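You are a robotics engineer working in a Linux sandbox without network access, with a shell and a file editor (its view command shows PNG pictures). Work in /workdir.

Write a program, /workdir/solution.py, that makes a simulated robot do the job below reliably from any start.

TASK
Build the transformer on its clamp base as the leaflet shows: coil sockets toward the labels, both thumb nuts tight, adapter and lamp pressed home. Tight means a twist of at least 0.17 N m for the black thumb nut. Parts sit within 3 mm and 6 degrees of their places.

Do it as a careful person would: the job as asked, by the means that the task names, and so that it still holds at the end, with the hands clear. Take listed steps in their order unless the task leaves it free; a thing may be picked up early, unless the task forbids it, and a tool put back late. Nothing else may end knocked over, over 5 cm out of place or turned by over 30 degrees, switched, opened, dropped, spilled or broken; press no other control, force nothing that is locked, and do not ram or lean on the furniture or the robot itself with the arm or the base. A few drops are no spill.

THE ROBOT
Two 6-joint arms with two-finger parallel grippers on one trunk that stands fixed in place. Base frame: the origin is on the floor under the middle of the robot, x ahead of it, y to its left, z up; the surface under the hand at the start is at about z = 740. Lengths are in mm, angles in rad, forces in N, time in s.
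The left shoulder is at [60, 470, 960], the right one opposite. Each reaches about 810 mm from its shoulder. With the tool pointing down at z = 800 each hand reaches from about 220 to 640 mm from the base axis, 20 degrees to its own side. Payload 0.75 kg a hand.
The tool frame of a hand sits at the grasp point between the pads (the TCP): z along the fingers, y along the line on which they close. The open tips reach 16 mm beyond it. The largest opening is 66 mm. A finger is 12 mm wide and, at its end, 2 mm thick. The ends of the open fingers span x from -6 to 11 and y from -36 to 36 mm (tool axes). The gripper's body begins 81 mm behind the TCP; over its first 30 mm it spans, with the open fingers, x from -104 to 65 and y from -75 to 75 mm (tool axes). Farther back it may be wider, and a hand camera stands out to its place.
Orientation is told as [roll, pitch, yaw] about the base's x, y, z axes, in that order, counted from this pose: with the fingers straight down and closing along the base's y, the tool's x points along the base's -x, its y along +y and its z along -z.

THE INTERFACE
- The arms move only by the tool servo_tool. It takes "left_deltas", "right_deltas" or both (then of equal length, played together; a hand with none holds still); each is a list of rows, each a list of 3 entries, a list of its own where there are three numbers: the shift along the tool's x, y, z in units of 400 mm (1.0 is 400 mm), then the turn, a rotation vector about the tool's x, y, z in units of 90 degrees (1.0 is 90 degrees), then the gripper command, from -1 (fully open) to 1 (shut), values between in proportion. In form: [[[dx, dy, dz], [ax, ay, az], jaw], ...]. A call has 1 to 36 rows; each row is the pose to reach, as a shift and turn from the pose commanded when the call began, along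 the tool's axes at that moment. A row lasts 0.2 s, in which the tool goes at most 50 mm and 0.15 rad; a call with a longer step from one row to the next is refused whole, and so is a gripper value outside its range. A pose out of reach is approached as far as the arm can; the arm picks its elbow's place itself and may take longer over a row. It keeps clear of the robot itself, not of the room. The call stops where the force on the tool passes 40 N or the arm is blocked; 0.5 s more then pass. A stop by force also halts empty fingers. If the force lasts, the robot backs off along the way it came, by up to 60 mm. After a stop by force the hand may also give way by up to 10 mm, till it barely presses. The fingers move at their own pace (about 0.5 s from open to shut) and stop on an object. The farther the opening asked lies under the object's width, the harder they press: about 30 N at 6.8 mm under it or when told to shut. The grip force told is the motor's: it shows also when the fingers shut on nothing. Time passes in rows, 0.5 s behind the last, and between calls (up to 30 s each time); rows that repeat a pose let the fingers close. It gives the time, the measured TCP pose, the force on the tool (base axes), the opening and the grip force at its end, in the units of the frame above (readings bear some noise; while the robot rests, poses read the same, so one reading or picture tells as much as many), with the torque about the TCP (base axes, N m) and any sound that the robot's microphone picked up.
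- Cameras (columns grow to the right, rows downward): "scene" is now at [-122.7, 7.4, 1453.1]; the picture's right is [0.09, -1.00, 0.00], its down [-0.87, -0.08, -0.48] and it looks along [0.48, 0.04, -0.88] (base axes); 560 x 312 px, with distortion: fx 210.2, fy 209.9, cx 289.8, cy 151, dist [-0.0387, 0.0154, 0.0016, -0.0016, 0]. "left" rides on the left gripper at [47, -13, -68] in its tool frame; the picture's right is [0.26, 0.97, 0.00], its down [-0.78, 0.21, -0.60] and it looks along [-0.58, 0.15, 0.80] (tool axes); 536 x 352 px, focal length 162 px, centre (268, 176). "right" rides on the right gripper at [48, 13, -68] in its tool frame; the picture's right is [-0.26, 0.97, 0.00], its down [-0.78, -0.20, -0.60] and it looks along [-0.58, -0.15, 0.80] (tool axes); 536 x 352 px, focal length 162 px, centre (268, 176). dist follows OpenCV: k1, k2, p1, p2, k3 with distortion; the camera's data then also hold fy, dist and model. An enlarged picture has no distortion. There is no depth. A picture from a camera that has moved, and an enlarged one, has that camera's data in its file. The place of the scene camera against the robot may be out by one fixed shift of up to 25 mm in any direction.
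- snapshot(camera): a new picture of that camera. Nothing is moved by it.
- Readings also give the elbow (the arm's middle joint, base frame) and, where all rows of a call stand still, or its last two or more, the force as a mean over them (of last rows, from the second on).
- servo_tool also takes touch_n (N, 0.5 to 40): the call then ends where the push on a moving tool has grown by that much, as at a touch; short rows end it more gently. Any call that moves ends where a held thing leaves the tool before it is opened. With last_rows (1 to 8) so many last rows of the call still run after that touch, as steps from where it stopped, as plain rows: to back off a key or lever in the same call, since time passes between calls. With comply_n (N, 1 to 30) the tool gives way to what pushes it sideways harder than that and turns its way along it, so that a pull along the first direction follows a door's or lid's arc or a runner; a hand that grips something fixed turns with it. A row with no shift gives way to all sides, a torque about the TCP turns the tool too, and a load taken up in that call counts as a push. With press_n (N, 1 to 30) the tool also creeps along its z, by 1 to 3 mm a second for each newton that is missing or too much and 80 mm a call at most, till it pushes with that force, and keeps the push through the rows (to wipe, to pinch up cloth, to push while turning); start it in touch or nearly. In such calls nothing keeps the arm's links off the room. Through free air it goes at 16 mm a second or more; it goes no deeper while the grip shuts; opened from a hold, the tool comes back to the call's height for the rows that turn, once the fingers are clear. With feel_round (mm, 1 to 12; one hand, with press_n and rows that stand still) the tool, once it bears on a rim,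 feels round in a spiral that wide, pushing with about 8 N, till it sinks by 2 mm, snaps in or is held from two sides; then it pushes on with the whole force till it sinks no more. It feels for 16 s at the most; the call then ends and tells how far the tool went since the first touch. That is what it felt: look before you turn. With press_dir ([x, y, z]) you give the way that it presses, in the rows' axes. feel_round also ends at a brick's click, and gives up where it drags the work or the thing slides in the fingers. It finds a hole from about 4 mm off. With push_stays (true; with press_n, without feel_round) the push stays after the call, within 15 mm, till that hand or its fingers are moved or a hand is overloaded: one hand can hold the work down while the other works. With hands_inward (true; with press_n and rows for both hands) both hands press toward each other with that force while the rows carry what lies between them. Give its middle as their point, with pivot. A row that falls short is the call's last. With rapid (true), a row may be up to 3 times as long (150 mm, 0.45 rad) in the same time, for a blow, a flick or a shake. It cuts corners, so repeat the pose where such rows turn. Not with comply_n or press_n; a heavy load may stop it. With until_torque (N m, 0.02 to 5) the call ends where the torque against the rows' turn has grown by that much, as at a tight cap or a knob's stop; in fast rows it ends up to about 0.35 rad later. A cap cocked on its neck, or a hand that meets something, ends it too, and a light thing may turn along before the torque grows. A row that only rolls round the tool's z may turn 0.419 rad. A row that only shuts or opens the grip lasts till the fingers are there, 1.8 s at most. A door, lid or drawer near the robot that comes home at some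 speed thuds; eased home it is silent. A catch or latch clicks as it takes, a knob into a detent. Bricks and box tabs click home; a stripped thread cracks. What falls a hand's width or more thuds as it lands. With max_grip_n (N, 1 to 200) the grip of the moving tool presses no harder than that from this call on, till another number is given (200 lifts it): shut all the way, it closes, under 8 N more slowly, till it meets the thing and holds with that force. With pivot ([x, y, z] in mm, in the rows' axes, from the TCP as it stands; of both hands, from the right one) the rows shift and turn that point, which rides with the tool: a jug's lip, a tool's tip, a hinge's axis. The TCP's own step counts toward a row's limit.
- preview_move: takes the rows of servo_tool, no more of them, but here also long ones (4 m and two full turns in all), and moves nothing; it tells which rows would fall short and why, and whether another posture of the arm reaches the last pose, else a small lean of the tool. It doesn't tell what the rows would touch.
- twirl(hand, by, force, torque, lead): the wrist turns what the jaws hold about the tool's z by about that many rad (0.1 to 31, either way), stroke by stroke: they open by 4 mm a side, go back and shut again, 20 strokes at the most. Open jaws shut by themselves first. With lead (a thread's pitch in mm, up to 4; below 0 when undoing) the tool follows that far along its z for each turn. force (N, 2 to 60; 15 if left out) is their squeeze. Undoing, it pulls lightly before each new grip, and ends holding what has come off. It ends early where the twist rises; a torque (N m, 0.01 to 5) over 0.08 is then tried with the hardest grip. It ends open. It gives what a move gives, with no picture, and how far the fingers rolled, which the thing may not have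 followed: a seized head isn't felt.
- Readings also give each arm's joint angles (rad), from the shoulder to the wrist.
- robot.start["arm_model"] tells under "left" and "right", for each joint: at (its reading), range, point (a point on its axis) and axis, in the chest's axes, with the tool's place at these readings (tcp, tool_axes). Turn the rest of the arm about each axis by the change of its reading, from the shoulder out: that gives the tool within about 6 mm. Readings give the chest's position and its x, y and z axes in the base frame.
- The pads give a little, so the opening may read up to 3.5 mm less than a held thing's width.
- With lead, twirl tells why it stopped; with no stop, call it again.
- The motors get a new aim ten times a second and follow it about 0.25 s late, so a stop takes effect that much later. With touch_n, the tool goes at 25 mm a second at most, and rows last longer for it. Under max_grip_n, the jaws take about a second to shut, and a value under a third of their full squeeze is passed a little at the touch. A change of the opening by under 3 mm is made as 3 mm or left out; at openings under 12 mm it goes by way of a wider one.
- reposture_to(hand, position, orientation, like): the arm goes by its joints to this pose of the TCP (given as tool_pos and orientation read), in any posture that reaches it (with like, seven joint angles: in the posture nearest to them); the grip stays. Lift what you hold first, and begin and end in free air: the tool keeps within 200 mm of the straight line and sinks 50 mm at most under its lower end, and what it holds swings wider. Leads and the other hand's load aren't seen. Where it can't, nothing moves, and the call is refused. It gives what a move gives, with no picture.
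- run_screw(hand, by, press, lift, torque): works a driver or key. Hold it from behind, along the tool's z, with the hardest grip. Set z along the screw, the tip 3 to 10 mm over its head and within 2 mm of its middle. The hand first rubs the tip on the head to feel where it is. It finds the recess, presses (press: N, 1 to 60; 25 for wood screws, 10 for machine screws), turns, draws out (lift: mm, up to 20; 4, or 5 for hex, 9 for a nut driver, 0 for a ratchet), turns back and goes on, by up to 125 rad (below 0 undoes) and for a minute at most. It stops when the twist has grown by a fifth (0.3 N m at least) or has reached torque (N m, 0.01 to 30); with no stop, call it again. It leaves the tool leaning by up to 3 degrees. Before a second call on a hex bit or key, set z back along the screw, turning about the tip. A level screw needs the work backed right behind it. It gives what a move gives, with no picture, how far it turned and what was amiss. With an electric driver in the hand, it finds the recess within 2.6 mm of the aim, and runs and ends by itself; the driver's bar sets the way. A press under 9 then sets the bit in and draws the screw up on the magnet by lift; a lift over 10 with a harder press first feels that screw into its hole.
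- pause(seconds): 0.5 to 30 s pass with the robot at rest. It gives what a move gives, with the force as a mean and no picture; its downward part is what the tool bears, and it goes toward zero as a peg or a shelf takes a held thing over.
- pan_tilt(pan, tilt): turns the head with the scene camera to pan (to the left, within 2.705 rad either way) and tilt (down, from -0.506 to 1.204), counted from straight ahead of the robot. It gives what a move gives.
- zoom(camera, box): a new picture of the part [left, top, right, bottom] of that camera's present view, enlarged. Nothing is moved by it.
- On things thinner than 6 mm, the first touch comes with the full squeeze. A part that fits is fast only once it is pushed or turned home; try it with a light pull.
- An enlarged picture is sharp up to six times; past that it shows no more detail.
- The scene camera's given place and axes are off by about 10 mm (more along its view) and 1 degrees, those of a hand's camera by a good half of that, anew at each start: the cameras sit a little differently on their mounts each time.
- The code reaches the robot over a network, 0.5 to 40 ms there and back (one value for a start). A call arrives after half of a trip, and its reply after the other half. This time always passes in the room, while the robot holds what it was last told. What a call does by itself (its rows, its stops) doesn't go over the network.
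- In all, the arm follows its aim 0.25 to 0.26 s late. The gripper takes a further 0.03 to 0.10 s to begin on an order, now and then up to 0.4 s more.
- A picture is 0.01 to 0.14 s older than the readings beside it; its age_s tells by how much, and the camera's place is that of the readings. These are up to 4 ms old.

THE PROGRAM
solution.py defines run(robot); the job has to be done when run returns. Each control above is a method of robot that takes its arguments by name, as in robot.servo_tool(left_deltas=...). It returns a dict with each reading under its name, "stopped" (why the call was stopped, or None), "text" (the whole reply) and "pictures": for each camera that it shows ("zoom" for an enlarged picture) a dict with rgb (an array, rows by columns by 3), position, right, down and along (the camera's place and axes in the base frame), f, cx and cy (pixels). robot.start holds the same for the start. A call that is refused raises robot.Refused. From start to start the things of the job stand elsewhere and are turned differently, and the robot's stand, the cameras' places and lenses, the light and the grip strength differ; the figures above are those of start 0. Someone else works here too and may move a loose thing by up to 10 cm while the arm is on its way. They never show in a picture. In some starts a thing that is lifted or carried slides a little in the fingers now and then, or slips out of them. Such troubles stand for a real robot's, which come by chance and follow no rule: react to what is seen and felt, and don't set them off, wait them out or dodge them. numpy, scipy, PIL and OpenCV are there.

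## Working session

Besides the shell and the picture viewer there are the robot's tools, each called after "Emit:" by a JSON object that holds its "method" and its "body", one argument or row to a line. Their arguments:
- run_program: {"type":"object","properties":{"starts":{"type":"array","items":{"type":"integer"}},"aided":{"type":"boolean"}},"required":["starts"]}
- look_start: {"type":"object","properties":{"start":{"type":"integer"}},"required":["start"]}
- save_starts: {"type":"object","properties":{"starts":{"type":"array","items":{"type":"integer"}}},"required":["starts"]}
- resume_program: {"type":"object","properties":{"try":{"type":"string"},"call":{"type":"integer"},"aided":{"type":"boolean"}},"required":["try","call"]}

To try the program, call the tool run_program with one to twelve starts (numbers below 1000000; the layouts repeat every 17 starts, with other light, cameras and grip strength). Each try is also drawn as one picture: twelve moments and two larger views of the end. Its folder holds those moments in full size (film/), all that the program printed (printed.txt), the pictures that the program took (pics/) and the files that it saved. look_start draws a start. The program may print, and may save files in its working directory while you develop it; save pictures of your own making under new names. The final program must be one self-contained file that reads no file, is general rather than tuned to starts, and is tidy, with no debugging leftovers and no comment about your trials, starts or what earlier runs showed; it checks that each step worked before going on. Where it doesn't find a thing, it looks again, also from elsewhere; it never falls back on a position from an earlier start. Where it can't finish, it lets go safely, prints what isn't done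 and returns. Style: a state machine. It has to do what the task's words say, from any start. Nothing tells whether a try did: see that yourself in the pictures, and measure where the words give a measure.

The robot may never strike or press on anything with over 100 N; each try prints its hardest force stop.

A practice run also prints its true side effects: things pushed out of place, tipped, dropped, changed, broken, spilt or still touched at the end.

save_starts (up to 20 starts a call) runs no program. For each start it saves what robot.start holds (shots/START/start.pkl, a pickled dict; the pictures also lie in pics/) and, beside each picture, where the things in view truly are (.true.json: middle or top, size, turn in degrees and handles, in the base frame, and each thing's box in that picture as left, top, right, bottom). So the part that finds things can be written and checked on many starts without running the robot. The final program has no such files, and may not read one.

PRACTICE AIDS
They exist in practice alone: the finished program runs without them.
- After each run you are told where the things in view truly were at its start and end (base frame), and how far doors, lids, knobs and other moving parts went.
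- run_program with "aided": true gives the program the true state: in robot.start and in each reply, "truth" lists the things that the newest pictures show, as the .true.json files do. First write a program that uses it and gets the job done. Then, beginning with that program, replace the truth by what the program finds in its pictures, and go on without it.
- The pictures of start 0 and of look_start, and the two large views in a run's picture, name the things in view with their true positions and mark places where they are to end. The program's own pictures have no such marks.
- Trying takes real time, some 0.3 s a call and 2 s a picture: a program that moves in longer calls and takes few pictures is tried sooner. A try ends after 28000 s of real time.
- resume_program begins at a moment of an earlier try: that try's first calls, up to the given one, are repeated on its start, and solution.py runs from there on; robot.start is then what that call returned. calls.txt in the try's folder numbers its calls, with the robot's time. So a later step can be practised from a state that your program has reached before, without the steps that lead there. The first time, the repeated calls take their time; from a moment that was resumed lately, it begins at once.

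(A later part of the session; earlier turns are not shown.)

View /workdir/tmp/a.png

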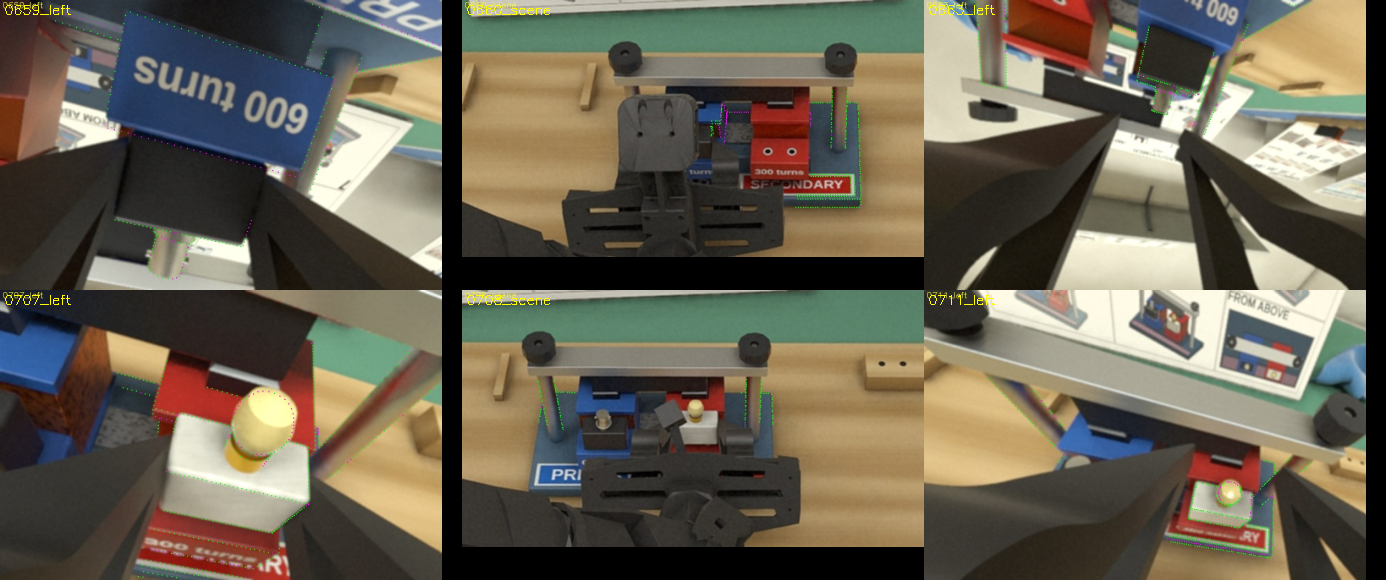

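```bash
cd /workdir && ls && wc -l src/*.py exp/e12.py dev/log.py && cat build.sh && cat src/a_geom.py src/b_parts.py
```

```text
__pycache__
build.sh
dev
exp
pics
runs
shots
solution.py
src
start0
tmp
tools.py
  200 src/a_geom.py
  182 src/b_parts.py
  198 src/c_vision.py
  103 src/d_belief.py
  312 src/e_arm.py
  289 src/f_plan.py
   62 src/g_eyes.py
  146 src/h_search.py
  132 src/i_bench.py
  205 src/j_job.py
   70 exp/e12.py
   71 dev/log.py
 1970 total
#!/bin/bash
# usage: build.sh [extra files]
cd /workdir && cat src/*.py "$@" > solution.py && python -m py_compile solution.py && wc -l solution.py
import functools
import itertools

import cv2
import numpy as np
from scipy.optimize import linprog
from scipy.spatial import ConvexHull
from scipy.spatial.transform import Rotation

DEG = np.pi / 180
UP = np.array([0.0, 0.0, 1.0])


# ---------------------------------------------------------------------------
# Poses: 4 x 4 matrices in mm. A small change of a pose is a 6-vector
# (shift, rotation vector) along the pose's own axes.
# ---------------------------------------------------------------------------

def pose(position=(0, 0, 0), rotation=None):
    T = np.eye(4)
    T[:3, 3] = position
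    if rotation is not None:
        T[:3, :3] = rotation
    return T


def turn(vector):
    return cv2.Rodrigues(np.asarray(vector, float))[0]


def turn_of(R):
    return Rotation.from_matrix(R[:3, :3]).as_rotvec()


def rot_x(a):
    return turn((a, 0, 0))


def rot_y(a):
    return turn((0, a, 0))


def rot_z(a):
    return turn((0, 0, a))


def inv(T):
    return pose(-T[:3, :3].T @ T[:3, 3], T[:3, :3].T)


def apply(T, points):
    return np.asarray(points, float) @ T[:3, :3].T + T[:3, 3]


def nudge(T, change):
    return T @ pose(change[:3], turn(change[3:]))


def change_between(A, B):
    D = inv(A) @ B
    return np.r_[D[:3, 3], turn_of(D)]


def shifted(T, shift):
    return pose(T[:3, 3] + shift, T[:3, :3])


def adjoint(T):
    """Carries a small change from the frame T into the frame in which T is given."""
    R, p = T[:3, :3], T[:3, 3]
    A = np.zeros((6, 6))
    A[:3, :3] = A[3:, 3:] = R
    A[:3, 3:] = np.cross(p, R.T).T
    return A


def spread(shift, angle, axes=np.eye(3)):
    """Covariance of a pose from deviations (mm, degrees) along the rows of axes."""
    A = np.kron(np.eye(2), axes[:3, :3])
    return A.T @ np.diag(np.r_[np.ones(3) * shift, np.ones(3) * angle * DEG] ** 2) @ A


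def unit(v):
    return v / np.maximum(np.linalg.norm(v, axis=-1, keepdims=True), 1e-9)


def norm(v):
    return float(np.linalg.norm(v))


def ramp(x, zero, one):
    return np.clip((x - zero) / (one - zero), 0, 1)


# ---------------------------------------------------------------------------
# Shapes: unions of convex solids, with sample points along their edges
# ---------------------------------------------------------------------------

class Solid:
    def __init__(self, corners, paint=None, rounding=0.0, smooth=False):
        self.corners = np.array(corners, float)
        self.paint, self.rounding, self.smooth = paint, rounding, smooth
        planes = ConvexHull(self.corners).equations
        _, first = np.unique(np.round(planes, 4) + 0.0, axis=0, return_index=True)
        self.planes = planes[first]
        self.middle = (self.corners.min(0) + self.corners.max(0)) / 2
        self.radius = np.linalg.norm(self.corners - self.middle, axis=1).max()

    def gap(self, points):
        """Distance of points outside the solid's faces, negative inside."""
        return (points @ self.planes[:, :3].T + self.planes[:, 3]).max(-1)

    def edges(self):
        on = np.abs(self.corners @ self.planes[:, :3].T + self.planes[:, 3]) < 1e-4
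        for i, j in zip(*np.nonzero(np.triu(on.T.astype(int) @ on, 1) >= 2)):
            ends = self.corners[on[:, i] & on[:, j]]
            yield ends[0], ends[-1], self.planes[i, :3], self.planes[j, :3]

    def hides(self, eye, points, margin):
        """Which points lie behind the solid, grown by margin, as seen from eye."""
        at_eye = self.planes[:, :3] @ eye + self.planes[:, 3] - margin
        rate = (points - eye) @ self.planes[:, :3].T
        t = -at_eye / np.where(np.abs(rate) < 1e-9, 1e-9, rate)
        enter = np.where(rate < 0, t, 0).max(1)
        leave = np.where(rate >= 0, t, 1).min(1)
        return np.maximum(enter, 0) < np.minimum(leave, 1)


def box(x, y, z, paint=None, rounding=0.0):
    return Solid(list(itertools.product(x, y, z)), paint, rounding)


def circle(x, y, z, radius, n=24):
    a = np.arange(n) * 2 * np.pi / n
    return np.c_[x + radius * np.cos(a), y + radius * np.sin(a), np.full(n, float(z))]


def lathe(x, y, profile, paint, n=20):
    return Solid(np.vstack([circle(x, y, z, r, n) for z, r in profile]), paint, smooth=True)


def frame(outer, inner, z, paint):
    """Four boxes around a rectangular hole; outer and inner are half sizes."""
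    (X, Y), (x, y) = outer, inner
    return [box((-X, X), (y, Y), z, paint), box((-X, X), (-Y, -y), z, paint),
            box((x, X), (-y, y), z, paint), box((-X, -x), (-y, y), z, paint)]


def rectangle(x, y, z):
    return np.array([(x[0], y[0], z), (x[1], y[0], z), (x[1], y[1], z), (x[0], y[1], z)], float)


def along(a, b, step):
    n = max(1, int(norm(b - a) / step + 0.37))
    return a + np.outer((np.arange(n) + 0.5) / n, b - a)


class Shape:
    """Solids and marks. A mark is (outline, normal, paint inside, paint outside)."""

    def __init__(self, solids, marks=(), step=1.5):
        self.solids, self.marks = solids, marks
        self.corners = np.vstack([s.corners for s in solids])
        self.middle = (self.corners.min(0) + self.corners.max(0)) / 2
        self.radius = np.linalg.norm(self.corners - self.middle, axis=1).max()
        rows = [row for solid in solids if solid.paint for row in self._solid_edges(solid, step)]
        for outline, normal, inside, outside in marks:
            normal = np.array(normal, float)
            for a, b in zip(outline, np.roll(outline, -1, 0)):
                out = np.cross(unit(b - a), normal)
                out *= np.sign(out @ (a - outline.mean(0)))
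                rows += [(p, unit(b - a), normal, normal, out, 0, False, inside, outside)
                         for p in along(a, b, step)]
        if rows:
            (self.point, self.tangent, self.face1, self.face2, self.out, self.rounding,
             self.smooth, self.inside, self.outside) = map(np.array, zip(*rows))

    def _solid_edges(self, solid, step):
        others = [s for s in self.solids if s is not solid]
        for a, b, n1, n2 in solid.edges():
            points, out = along(a, b, step), unit(n1 + n2)
            free = np.ones(len(points), bool)
            for side in (unit(n1 - n2), unit(n2 - n1), out):
                for other in others:
                    free &= other.gap(points + 0.2 * side + 0.05 * out) > 0
            smooth = solid.smooth and n1 @ n2 > 0.6
            for p in points[free]:
                yield p, unit(b - a), n1, n2, out, solid.rounding, smooth, solid.paint, ""

    def gap(self, points):
        return np.min([s.gap(points) for s in self.solids], axis=0)

    def hides(self, eye, points, margin):
        rays, hidden = unit(points - eye), np.zeros(len(points), bool)
        for solid in self.solids:
            to = solid.middle - eye
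            near = (to @ to - (rays @ to) ** 2 < (solid.radius + abs(margin) + 1) ** 2) & ~hidden
            if near.any():
                hidden[near] = solid.hides(eye, points[near], margin)
        return hidden


# ---------------------------------------------------------------------------
# The kit. On the board and the base, x runs from the blue label to the red
# one and the labels lie toward -y.
# ---------------------------------------------------------------------------

TABLE_TOP, BOARD_TOP = 740.0, 749.0
POST_X, LEG_X, PIN_X, SOCKET_Y = 82.0, 35.0, 9.5, -36.5
POCKET_FLOOR, STUD_TOP = 14.0, 128.0
SIDES = (-1, 1)
LEVEL = np.eye(3)
HALF_TURN = [LEVEL, rot_z(np.pi)]
BRICK_TURNS = HALF_TURN + [rot_x(np.pi), rot_y(np.pi)]
X_AXIS, Y_AXIS, Z_AXIS = np.eye(3)


class Kind:
    """A sort of thing.

    colours: paints by which it is found.  rests: turns in which it can lie on a table.
    twins: turns that leave it the same.  grips: (point, closing axis, width, cost)."""

    def __init__(self, shape, colours, rests=(LEVEL,), twins=(LEVEL,), grips=(), weight=0.0, balance=(0, 0, 0)):
        self.shape, self.colours, self.rests, self.twins, self.grips = shape, colours, rests, twins, grips
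        self.weight, self.balance = weight, np.array(balance, float)
        _, first = np.unique((shape.point / 4).round(), axis=0, return_index=True)
        boxes = [s.corners for s in shape.solids if not s.smooth]
        self.skin = np.vstack([shape.point[first]] + boxes)


def make_board():
    solids = [box((-310, 310), (-135, 135), (-9, 0), "wood", 0.5), box((185, 285), (74, 106), (0, 20))]
    solids += [box((x - 3.5, x + 3.5), (63, 111), (0, 10)) for x in (-250, -140)]
    return Kind(Shape(solids, step=4), ["wood"])


def make_leaflet():
    tent = Solid([(x, y, z) for x in (-210, 210) for y, z in ((-96, 0), (96, 0), (0, 265))], "white")
    return Kind(Shape([tent], step=5), ["white"])


def make_base():
    solids = [box((-100, 100), (-52, 52), (0, 12), "navy", 1.0)]
    solids += frame((58.7, 24.4), (45.7, 10.7), (12, 30.7), "navy")
    for side in SIDES:
        solids += [lathe(side * POST_X, 0, [(12, 6), (103.3, 6)], "steel"),
                   lathe(side * POST_X, 0, [(103.3, 2.9), (STUD_TOP - 1, 2.9), (STUD_TOP, 1.9)], "steel")]
    marks = [(rectangle((-95.4, 95.4), (-49.3, -26.7), 12), UP, "white", "navy"),
             (rectangle((-92.2, -4.1), (-46.9, -29.2), 12), UP, "blue", "white"),
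             (rectangle((4.1, 92.2), (-46.9, -29.2), 12), UP, "red", "white")]
    return Kind(Shape(solids, marks, step=2), ["navy", "red", "white"])


def make_core():
    solids = [box((-45, 45), (-10, 10), (-35, -15), "iron")]
    solids += [Solid(np.vstack([rectangle((x - r, x + r), (-r, r), z) for z, r in ((-15, 10), (33.8, 10), (35, 8.8))]), "iron")
               for x in (-LEG_X, LEG_X)]
    grips = [((side * LEG_X, 0, z), X_AXIS, 20, 0) for side in SIDES for z in (0, 10, 22)]
    grips += [((x, 0, -25), Z_AXIS, 20, 0.3) for x in (-8, 0, 8)] + [((0, 0, -22), Y_AXIS, 20, 0.5)]
    grips += [((side * LEG_X, 0, 0), Y_AXIS, 20, 0.5) for side in SIDES]
    return Kind(Shape(solids), ["iron"], [LEVEL, rot_x(90 * DEG), rot_y(90 * DEG), rot_x(np.pi)],
                HALF_TURN, grips, weight=5.8, balance=(0, 0, -6.6))


def make_yoke():
    twins = [rot_x(k * 90 * DEG) @ twin for k in range(4) for twin in HALF_TURN]
    grips = [((x, 0, 0), axis, 20, 0) for x in (-24, -12, 0, 12, 24) for axis in (Y_AXIS, Z_AXIS)]
    return Kind(Shape([box((-45, 45), (-10, 10), (-10, 10), "iron", 0.5)]), ["iron"],
                [LEVEL, rot_y(90 * DEG)], twins, grips, weight=2.8)


def make_bar():
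    marks = [(circle(side * POST_X, 0, 5 * face, 3.75, 16), face * UP, "steel", "white")
             for side in SIDES for face in SIDES]
    marks += [(rectangle((-92, 92), (-11, 11), 5 * face), face * UP, "white", "steel") for face in SIDES]
    grips = [((x, 0, 0), axis, width, abs(x) / 60)
             for x in (-36, -18, 0, 18, 36) for axis, width in ((Y_AXIS, 22), (Z_AXIS, 10))]
    return Kind(Shape([box((-92, 92), (-11, 11), (-5, 5), "steel", 0.5)], marks), ["white"],
                [LEVEL, rot_x(90 * DEG)], BRICK_TURNS, grips, weight=1.1)


def make_coil(colour):
    bore = (10.75, 10.75)
    solids = frame((23, 23), bore, (18.8, 22), colour) + frame((23, 23), bore, (-22, -18.8), colour)
    solids += frame((21.4, 21.4), bore, (-18.8, 18.8), "copper")
    solids += [box((-23, 23), (-48, -23.2), (-22, 0.5), colour, 0.7)]
    marks = [(circle(side * PIN_X, SOCKET_Y, 0.5, radius, 16), UP, inside, outside) for side in SIDES
             for radius, inside, outside in ((2.35, "black", "white"), (3.7, "white", colour))]
    grips = [((0, y, z), X_AXIS, 46, cost) for y, z, cost in ((-4, 16, 0), (-4, 5, 0), (-35, -9, 0.3))]
    grips += [((0, 0, 16), Y_AXIS, 46, 0), ((0, 0, 12), Y_AXIS, 46, 0)]
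    grips += [((x, y, 0), Z_AXIS, 44, 0.3) for x, y in ((-16, 0), (16, 0), (0, 16))]
    rests = [LEVEL, rot_x(np.pi), rot_y(90 * DEG), rot_y(-90 * DEG), rot_x(-90 * DEG), rot_x(90 * DEG)]
    return Kind(Shape(solids, marks), [colour, "copper"], rests, [LEVEL], grips, weight=1.2, balance=(0, -4, -1))


def make_module(colour, head):
    solids = [box((-17, 17), (-8.5, 8.5), (-11, 11), colour, 1.2)] + head
    solids += [lathe(side * PIN_X, 0, [(-26, 0.8), (-24.5, 1.9), (-11, 1.9)], "steel", 12) for side in SIDES]
    grips = [((0, 0, z), X_AXIS, 34, abs(z) / 20) for z in (0, 3)] + [((0, 0, 3), Y_AXIS, 17, 0.3)]
    return Kind(Shape(solids, step=1), [colour], [rot_x(90 * DEG), rot_y(90 * DEG)], HALF_TURN, grips, weight=0.2)


def make_adapter():
    return make_module("iron", [lathe(0, 0, [(11, 6), (14, 6)], "steel"),
                                 lathe(0, 0, [(14, 4.8), (25.3, 4.8)], "steel")])


def make_lamp():
    bulb = [(23 + 6.1 * np.sin(a), 6.1 * np.cos(a)) for a in np.linspace(-1.2, 1.2, 6)]
    return make_module("white", [lathe(0, 0, [(11, 5), (17, 5)], "steel"), lathe(0, 0, bulb, "bulb", 12)])


def make_nut():
    solids = [lathe(0, 0, [(-3.5, 12.3), (7.5, 12.3)], "iron", 24), lathe(0, 0, [(-7.5, 7), (-3.5, 7)], "iron", 12)]
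    marks = [(circle(0, 0, 7.5 * face, 3.35, 16), face * UP, "steel", "iron") for face in SIDES]
    twins = [rot_z(k * 30 * DEG) for k in range(12)]
    grips = [((0, 0, 2), twin[:, 0], 24.4, 0) for twin in twins[:6]]
    return Kind(Shape(solids, marks, step=1), ["iron"], [LEVEL, rot_x(np.pi), rot_x(90 * DEG)], twins, grips, weight=0.1)


BOARD, LEAFLET, BASE = make_board(), make_leaflet(), make_base()
CORE, YOKE, BAR, NUT = make_core(), make_yoke(), make_bar(), make_nut()
BLUE_COIL, RED_COIL, ADAPTER, LAMP = make_coil("blue"), make_coil("red"), make_adapter(), make_lamp()
HOLDER_SLOTS = [pose((x, 90, 31)) for x in (209, 261)]
STORAGE = {BAR: [pose((-195, 87, 15))], ADAPTER: HOLDER_SLOTS, LAMP: HOLDER_SLOTS}  # on the board


# ---------------------------------------------------------------------------
# The hand, in tool axes
# ---------------------------------------------------------------------------

FULL_OPENING = 66.0
FINGERTIP = np.array([3.2, 0.0, 16.4])
# Cross-sections of a finger: z, half width inside, half width outside, inner y, outer y.
FINGER_SECTIONS = np.array([(16.4, 4.95, 4.95, 0.33, 1.65), (-48, 27.9, 18.4, 6.4, 29.4), (-78, 26, 24, 6.4, 30)])


def finger_section(z, side, opening):
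    inner, outer, near, far = (np.interp(-z, -FINGER_SECTIONS[:, 0], column) for column in FINGER_SECTIONS.T[1:])
    return np.array([(FINGERTIP[0] + x, side * (opening / 2 + y), z)
                     for x, y in ((-inner, near), (inner, near), (outer, far), (-outer, far))])


@functools.lru_cache(32)
def fingers(opening):
    """The fingers as the hand's camera sees them."""
    solids = []
    for side in SIDES:
        tip, slim, wide, root = (finger_section(z, side, opening) for z in (16.4, -20, -48, -78))
        knuckle = [(3 + 26 * np.cos(a), side * (opening / 2 + y), -54 + 26 * np.sin(a))
                   for a in np.arange(12) * 30 * DEG for y in (7, 30)]
        solids += [Solid(np.vstack([tip, slim]), "finger"), Solid(np.vstack([slim, wide])),
                   Solid(np.vstack([root, knuckle]))]
    return Shape(solids, step=0.8)


HAND_BODY = Shape([box((-17, 31), (-76, 76), (-101, -77)), box((-41, 35), (-35, 35), (-220, -101)),
                   box((-116, -41), (-21, 21), (-141, -99)), box((31, 64), (-26, 26), (-101, -66))])
LIMB = Shape([box((-35, 35), (-35, 35), (-30, 330))])


def box_skin(x, y, z, step=12.5):
    """Points on the faces of a box, but for the face toward the wrist."""
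    grid = np.array(list(itertools.product(*(np.linspace(a, b, int(np.ceil((b - a) / step)) + 1) for a, b in (x, y, z)))))
    return grid[np.isin(grid[:, 0], x) | np.isin(grid[:, 1], y) | (grid[:, 2] == z[1])]


@functools.lru_cache(64)
def hand_skin(side, opening):
    """Points on the hand, and the room in mm that each must keep."""
    parts = []
    for z in (16.4, 13, 9, 4, -2, -8, -15, -22, -30, -39, -48, -58, -68):
        for finger in SIDES:
            ring = finger_section(z, finger, opening)
            if z < 0:
                ring = np.vstack([ring, (ring + np.roll(ring, 1, 0))[1:] / 2])
            parts.append((ring, 1 if z > 0 else 3))
    camera_y = (-26, -6) if side == "left" else (6, 26)
    parts += [(box_skin((-17, 31), (-76, 76), (-101, -77)), 6), (box_skin((-41, 11), (-22, 22), (-136, -102), 17), 6),
              (box_skin((-116, -41), (-21, 21), (-141, -99), 14), 6), (box_skin((42, 64), camera_y, (-96, -72)), 6)]
    return np.vstack([p for p, _ in parts]), np.concatenate([np.full(len(p), room) for p, room in parts])
```

```bash
cd /workdir && cat src/c_vision.py src/d_belief.py
```

```text
# ---------------------------------------------------------------------------
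# Pictures, and fitting a shape's edges to one
# ---------------------------------------------------------------------------

MAT_RGB = np.array([71.0, 112.0, 86.0])
PAINTS = {
    "red": lambda r, g, b: ramp(r / g, 1.7, 2.3) * ramp(r, 25, 45),
    "blue": lambda r, g, b: ramp(b / g, 1.3, 1.55) * ramp(b / r, 1.7, 2.2) * ramp(b, 25, 45),
    "navy": lambda r, g, b: ramp(b / r, 0.9, 1.2) * ramp(b / g, 0.9, 1.02) * ramp(g, 130, 100),
    "copper": lambda r, g, b: ramp(r / g, 1.3, 1.7) * ramp(g, 80, 55),
    "black": lambda r, g, b: ramp(g, 80, 55) * ramp(r / b, 1.9, 1.5) * ramp(g / r, 1.4, 1.2),
    "iron": lambda r, g, b: np.maximum(
        ramp(np.maximum(r, g), 68, 48) * ramp(r / g, 1.9, 1.5) * ramp(b / g, 1.4, 1.2),
        ramp(r / b, 1.9, 1.5) * ramp(g / r, 1.42, 1.15) * ramp(b / r, 1.25, 1.1) * ramp(g, 150, 120)),
    "white": lambda r, g, b: ramp(r / b, 1.75, 1.45) * ramp(g / r, 1.2, 1.08) * ramp(r, 70, 110),
    "bulb": lambda r, g, b: ramp(r / b, 1.3, 1.5) * ramp(r / g, 1.27, 1.17) * ramp(g / r, 1.1, 1.0),
    "wood": lambda r, g, b: (ramp(r / b, 1.55, 1.9) * ramp(r / g, 1.08, 1.2) * ramp(r / g, 1.9, 1.6)
                             * ramp(r, 45, 70)),
    "mat": lambda r, g, b: ramp(g / r, 1.2, 1.42) * ramp(g / b, 1.05, 1.2) * ramp(g, 35, 55),
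    "finger": lambda r, g, b: ramp(np.maximum(np.maximum(r, g), b), 85, 60),
    "steel": lambda r, g, b: np.full_like(r, 0.6),
}


class View:
    """One picture, with colours scaled so that the mat looks like MAT_RGB."""

    def __init__(self, picture, gain=1.0):
        self.f, self.centre = picture["f"], np.array([picture["cx"], picture["cy"]]) - 0.5
        self.rgb = cv2.GaussianBlur((picture["rgb"] * gain).astype(np.float32), (0, 0), 0.7)
        self.size = np.array(self.rgb.shape[1::-1])
        axes = np.array([picture["right"], picture["down"], picture["along"]]).T
        self.told = pose(picture["position"], Rotation.from_matrix(axes).as_matrix())
        self._paints = {}

    def paint(self, name):
        if name not in self._paints:
            self._paints[name] = PAINTS[name](*cv2.split(self.rgb + 4)).astype(np.float32)
        return self._paints[name]

    def project(self, points):
        return self.f * points[..., :2] / np.maximum(points[..., 2:], 1e-3) + self.centre

    def rays(self, pixels):
        xy = (np.asarray(pixels, float) - self.centre) / self.f
        return np.concatenate([xy, np.ones_like(xy[..., :1])], -1)

    def holds(self, pixels, border=0):
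        return ((pixels >= border) & (pixels <= self.size - 1 - border)).all(-1)


def sample(image, pixels):
    pixels = np.ascontiguousarray(pixels, np.float32)
    return cv2.remap(image, pixels, None, cv2.INTER_LINEAR, borderMode=cv2.BORDER_REPLICATE)


class Outline:
    """The visible edge points of a shape at the pose T in the camera's frame.

    blockers lists (shape, pose in the camera's frame, margin) of what may hide them."""

    def __init__(self, view, shape, T, blockers=(), spacing=3.0):
        eye = inv(T)[:3, 3]
        sight = unit(eye - shape.point)
        front1, front2 = (shape.face1 * sight).sum(1), (shape.face2 * sight).sum(1)
        rim = front1 * front2 < 0
        crease = (front1 > 0.08) & (front2 > 0.08) & ~shape.smooth
        out = unit(np.cross(shape.tangent, sight))
        out *= np.where((out * shape.out).sum(1) < 0, -1, 1)[:, None]
        bulge = np.where(rim[:, None], out, shape.out) - shape.face1 - shape.face2
        local = shape.point + shape.rounding[:, None] * bulge
        seen = apply(T, local)
        pixel = view.project(seen)
        index = np.flatnonzero((rim | crease) & (seen[:, 2] > 10) & view.holds(pixel, 3)
                               & (np.abs((shape.tangent * sight).sum(1)) < 0.97))
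        run = unit(view.project(apply(T, local[index] + 0.1 * shape.tangent[index])) - pixel[index])
        cell = np.c_[pixel[index] / spacing, 4 * shape.out[index]].round()
        keep = np.sort(np.unique(cell, axis=0, return_index=True)[1])
        keep = keep[~shape.hides(eye, shape.point[index[keep]] + 0.1 * shape.out[index[keep]], -0.05)]
        self.unblocked = len(keep)
        for other, place, margin in blockers:
            back = inv(place)
            keep = keep[~other.hides(back[:3, 3], apply(back, seen[index[keep]]), margin)]
        self.index = index = index[keep]
        self.local, self.seen, self.pixel, self.run = local[index], seen[index], pixel[index], run[keep]
        self.rim, self.inside, self.outside = rim[index], shape.inside[index], shape.outside[index]
        facing = np.where(rim, np.maximum(front1, front2), np.minimum(front1, front2))[index]
        self.inside = np.where((self.inside == "iron") & (facing < 0.4), "steel", self.inside)  # it then mirrors
        across = self.run[:, ::-1] * (1, -1)
        outward = view.project(apply(T, self.local + 0.1 * out[index])) - self.pixel
        self.across = across * np.where((across * outward).sum(1) < 0, -1, 1)[:, None]
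        self.sharp = self.rim | (self.outside != "")
        self.slope = self.slope_along(view, T, self.across)

    def __len__(self):
        return len(self.index)

    def slope_along(self, view, T, way):
        """How far each point moves along way in the picture for a change of the pose."""
        depth = self.seen[:, 2:]
        g = np.c_[way, -(way * self.seen[:, :2] / depth).sum(1)] * view.f / depth @ T[:3, :3]
        return np.c_[g, np.cross(self.local, g)]

    def evidence(self, view, reach):
        """For each point and each offset across its edge, how well the picture shows that edge."""
        offsets = np.arange(-reach - 3, reach + 4)
        line = self.pixel[:, None] + offsets[:, None] * self.across[:, None]
        tone = sum(sample(view.rgb, line + k * self.run[:, None]) for k in (-1.5, 0, 1.5)) / 3
        step = np.linalg.norm(tone[:, 4:-2] - tone[:, 2:-4], axis=2)
        contrast = step / np.sqrt(2 * (tone[:, 4:-2] + tone[:, 2:-4]).mean(2) + 32)
        colour = np.ones_like(step)
        for name in set(self.inside) - {"steel"}:
            mine = self.inside == name
            paint = sample(view.paint(name), line[mine])
            inner, outer = np.maximum(paint[:, :-6], paint[:, 1:-5]), paint[:, 6:]
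            apart = np.where(self.sharp[mine, None], 1 - 0.5 * outer, 0.2 + 0.8 * outer)
            colour[mine] = (0.1 + 0.9 * inner) * apart
        for name in set(self.outside) - {""}:
            mine = self.outside == name
            paint = sample(view.paint(name), line[mine])
            colour[mine] *= 0.3 + 0.7 * np.maximum(paint[:, 6:], paint[:, 5:-1])
        colour[self.inside == "steel"] *= 0.6
        return step, ramp(contrast, 0.25, 1.2) * colour * view.holds(line[:, 3:-3], 1)


class Fit:
    """Fits the pose T of a shape in the camera's frame, given its covariance beforehand."""

    PIXEL_ERROR = 1.6

    def __init__(self, view, shape, T, covariance, blockers=(), search=True):
        self.view, self.shape, self.blockers = view, shape, blockers
        self.expected, self.T = T, T
        self.covariance, self.firmness = covariance, np.linalg.inv(covariance)
        self.count, self.support, self.visible = 0, 0.0, 0.0
        self.information, self.pull = np.zeros((6, 6)), np.zeros(6)
        if search:
            self._search()
        for reach, widths in ((9, (4, 3, 2)), (6, (2, 1.5, 1.1)), (4, (1.1, 0.9, 0.8))):
            if not self._refine(reach, widths):
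                break

    def _search(self):
        """Coarse to fine random search for the pose that puts the edges on likely pixels."""
        random, scatter = np.random.default_rng(0), self.covariance * 1.5
        for _ in range(4):
            edge = Outline(self.view, self.shape, self.T, self.blockers, spacing=7)
            if len(edge) < 8:
                return
            doubt = np.sqrt(np.percentile(np.einsum("ij,jk,ik->i", edge.slope, scatter, edge.slope), 75))
            if doubt < 1.5:
                return
            reach = int(min(3 * doubt + 4, 120))
            score = (edge.evidence(self.view, reach)[1] * np.where(edge.sharp, 1, 0.4)[:, None]).astype(np.float32)
            blur = max(1.0, doubt / 4)
            score = cv2.dilate(score, np.ones((1, 2 * int(blur / 1.5) + 1), np.uint8))
            score = cv2.GaussianBlur(score, (0, 1), blur, borderType=cv2.BORDER_REPLICATE)
            offset, mean = change_between(self.expected, self.T), np.zeros(6)
            rows = np.arange(len(edge))
            for count in (2500, 600, 600):
                tries = mean + random.standard_normal((count, 6)) @ np.linalg.cholesky(scatter).T
                tries[0] = mean
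                at = np.clip(tries @ edge.slope.T + reach + 0.5, 0, 2 * reach).astype(int)
                cost = np.einsum("ij,jk,ik->i", tries + offset, self.firmness, tries + offset)
                mean = tries[np.argmax(score[rows, at].mean(1) - 0.003 * cost)]
                scatter = scatter * 0.3
            scatter = scatter * 0.16 / 0.3 ** 3
            self.T = nudge(self.T, mean)

    def _refine(self, reach, widths):
        edge = Outline(self.view, self.shape, self.T, self.blockers)
        if len(edge) < 8:
            self.count, self.support = 0, 0.0
            return False
        step, score = edge.evidence(self.view, reach + 1)
        before, at, after = step[:, :-2], step[:, 1:-1], step[:, 2:]
        strength = (at >= before) * (at > after) * score[:, 1:-1]
        bend = np.minimum(before - 2 * at + after, -1e-6)
        place = np.arange(-reach, reach + 1) + np.clip(0.5 * (before - after) / bend, -0.5, 0.5)
        trust = np.where(edge.sharp, 1, 0.35) / self.PIXEL_ERROR ** 2
        offset, move = change_between(self.expected, self.T), np.zeros(6)
        for width in np.repeat(widths, 2):
            likely = strength * np.exp(-0.5 * ((place - (edge.slope @ move)[:, None]) / width) ** 2)
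            total = likely.sum(1)
            found = (likely * place).sum(1) / (total + 1e-9)
            weight = total / (total + 0.15)
            weighted = edge.slope.T * weight * trust / max(1, width)
            self.information = weighted @ edge.slope
            move = np.linalg.solve(self.information + self.firmness, weighted @ found - self.firmness @ offset)
        self.T = nudge(self.T, move)
        self.pull = (self.information + self.firmness) @ change_between(self.expected, self.T)
        self.edge, self.weight, self.miss = edge, weight, found - edge.slope @ move
        self.count = float(weight.sum())
        self.support = float(np.average(weight, weights=trust))
        self.visible = len(edge) / edge.unblocked
        return True


# ---------------------------------------------------------------------------
# What the robot believes: a tree of poses under one Kalman filter
# ---------------------------------------------------------------------------

class Belief:
    def __init__(self):
        self.nodes, self.covariance = [], np.zeros((0, 0))

    def add(self, node, covariance):
        self.nodes.append(node)
        self.covariance = np.pad(self.covariance, (0, 6))
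        self.covariance[-6:, -6:] = covariance
        return slice(len(self.covariance) - 6, len(self.covariance))

    def slope(self, node):
        """How a node's pose, in world axes, follows the filter's state."""
        J = np.zeros((6, len(self.covariance)))
        while node:
            J[:, node.slot] = node.slope()
            node = node.parent
        return J

    def link(self, origin, node):
        """The pose of node as seen from origin, its slope and its covariance."""
        H = adjoint(inv(node.place)) @ (self.slope(node) - self.slope(origin))
        covariance = H @ self.covariance @ H.T + spread(0.01, 0.005)
        return (inv(origin.place) if origin else np.eye(4)) @ node.place, H, covariance

    def correct(self, H, information, pull, floor):
        """Takes in a fit; floor is the error that no number of edge points removes."""
        soften = np.linalg.inv(np.eye(6) + information @ floor)
        information, pull = soften @ information, soften @ pull
        cross = self.covariance @ H.T
        gain = cross @ np.linalg.inv(np.eye(6) + information @ H @ cross)
        self.covariance -= gain @ information @ cross.T
        self.covariance = (self.covariance + self.covariance.T) / 2
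        change = gain @ pull
        for node in self.nodes:
            node.shift(change[node.slot])


class Node:
    """A pose, given in the frame of its parent."""

    def __init__(self, belief, parent, local, covariance):
        self.belief, self.parent, self.local = belief, parent, local
        self.slot = belief.add(self, covariance)

    @property
    def place(self):
        return self.parent.place @ self.local if self.parent else self.local

    def slope(self):
        return adjoint(self.place)

    def shift(self, change):
        self.local = nudge(self.local, change)

    def doubt(self, covariance):
        self.belief.covariance[self.slot, self.slot] += covariance

    def fade(self, kept, covariance):
        """Lets the node's pose relax toward its parent's, and renews its scatter."""
        self.local = nudge(np.eye(4), kept * change_between(np.eye(4), self.local))
        self.belief.covariance[self.slot] *= kept
        self.belief.covariance[:, self.slot] *= kept
        self.doubt((1 - kept ** 2) * covariance)

    def hang_on(self, parent):
        """Changes the parent and keeps the place."""
        self.local, H, _ = self.belief.link(parent, self)
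        self.parent = parent
        P = self.belief.covariance
        P[self.slot] = H @ P
        P[:, self.slot] = P @ H.T

    def flip(self, R):
        """Turns the node's own axes by R."""
        A, P = adjoint(pose(rotation=R.T)), self.belief.covariance
        self.local = self.local @ pose(rotation=R)
        P[self.slot] = A @ P[self.slot]
        P[:, self.slot] = P[:, self.slot] @ A.T

    def put(self, parent, local, covariance):
        """Starts afresh from a new pose."""
        self.fade(0, covariance)
        self.parent, self.local = parent, local


class Thing(Node):
    def __init__(self, belief, name, kind):
        super().__init__(belief, None, np.eye(4), spread(1, 1))
        self.name, self.kind, self.known = name, kind, False

    @property
    def shape(self):
        return self.kind.shape

    @property
    def middle(self):
        return apply(self.place, self.shape.middle)
```

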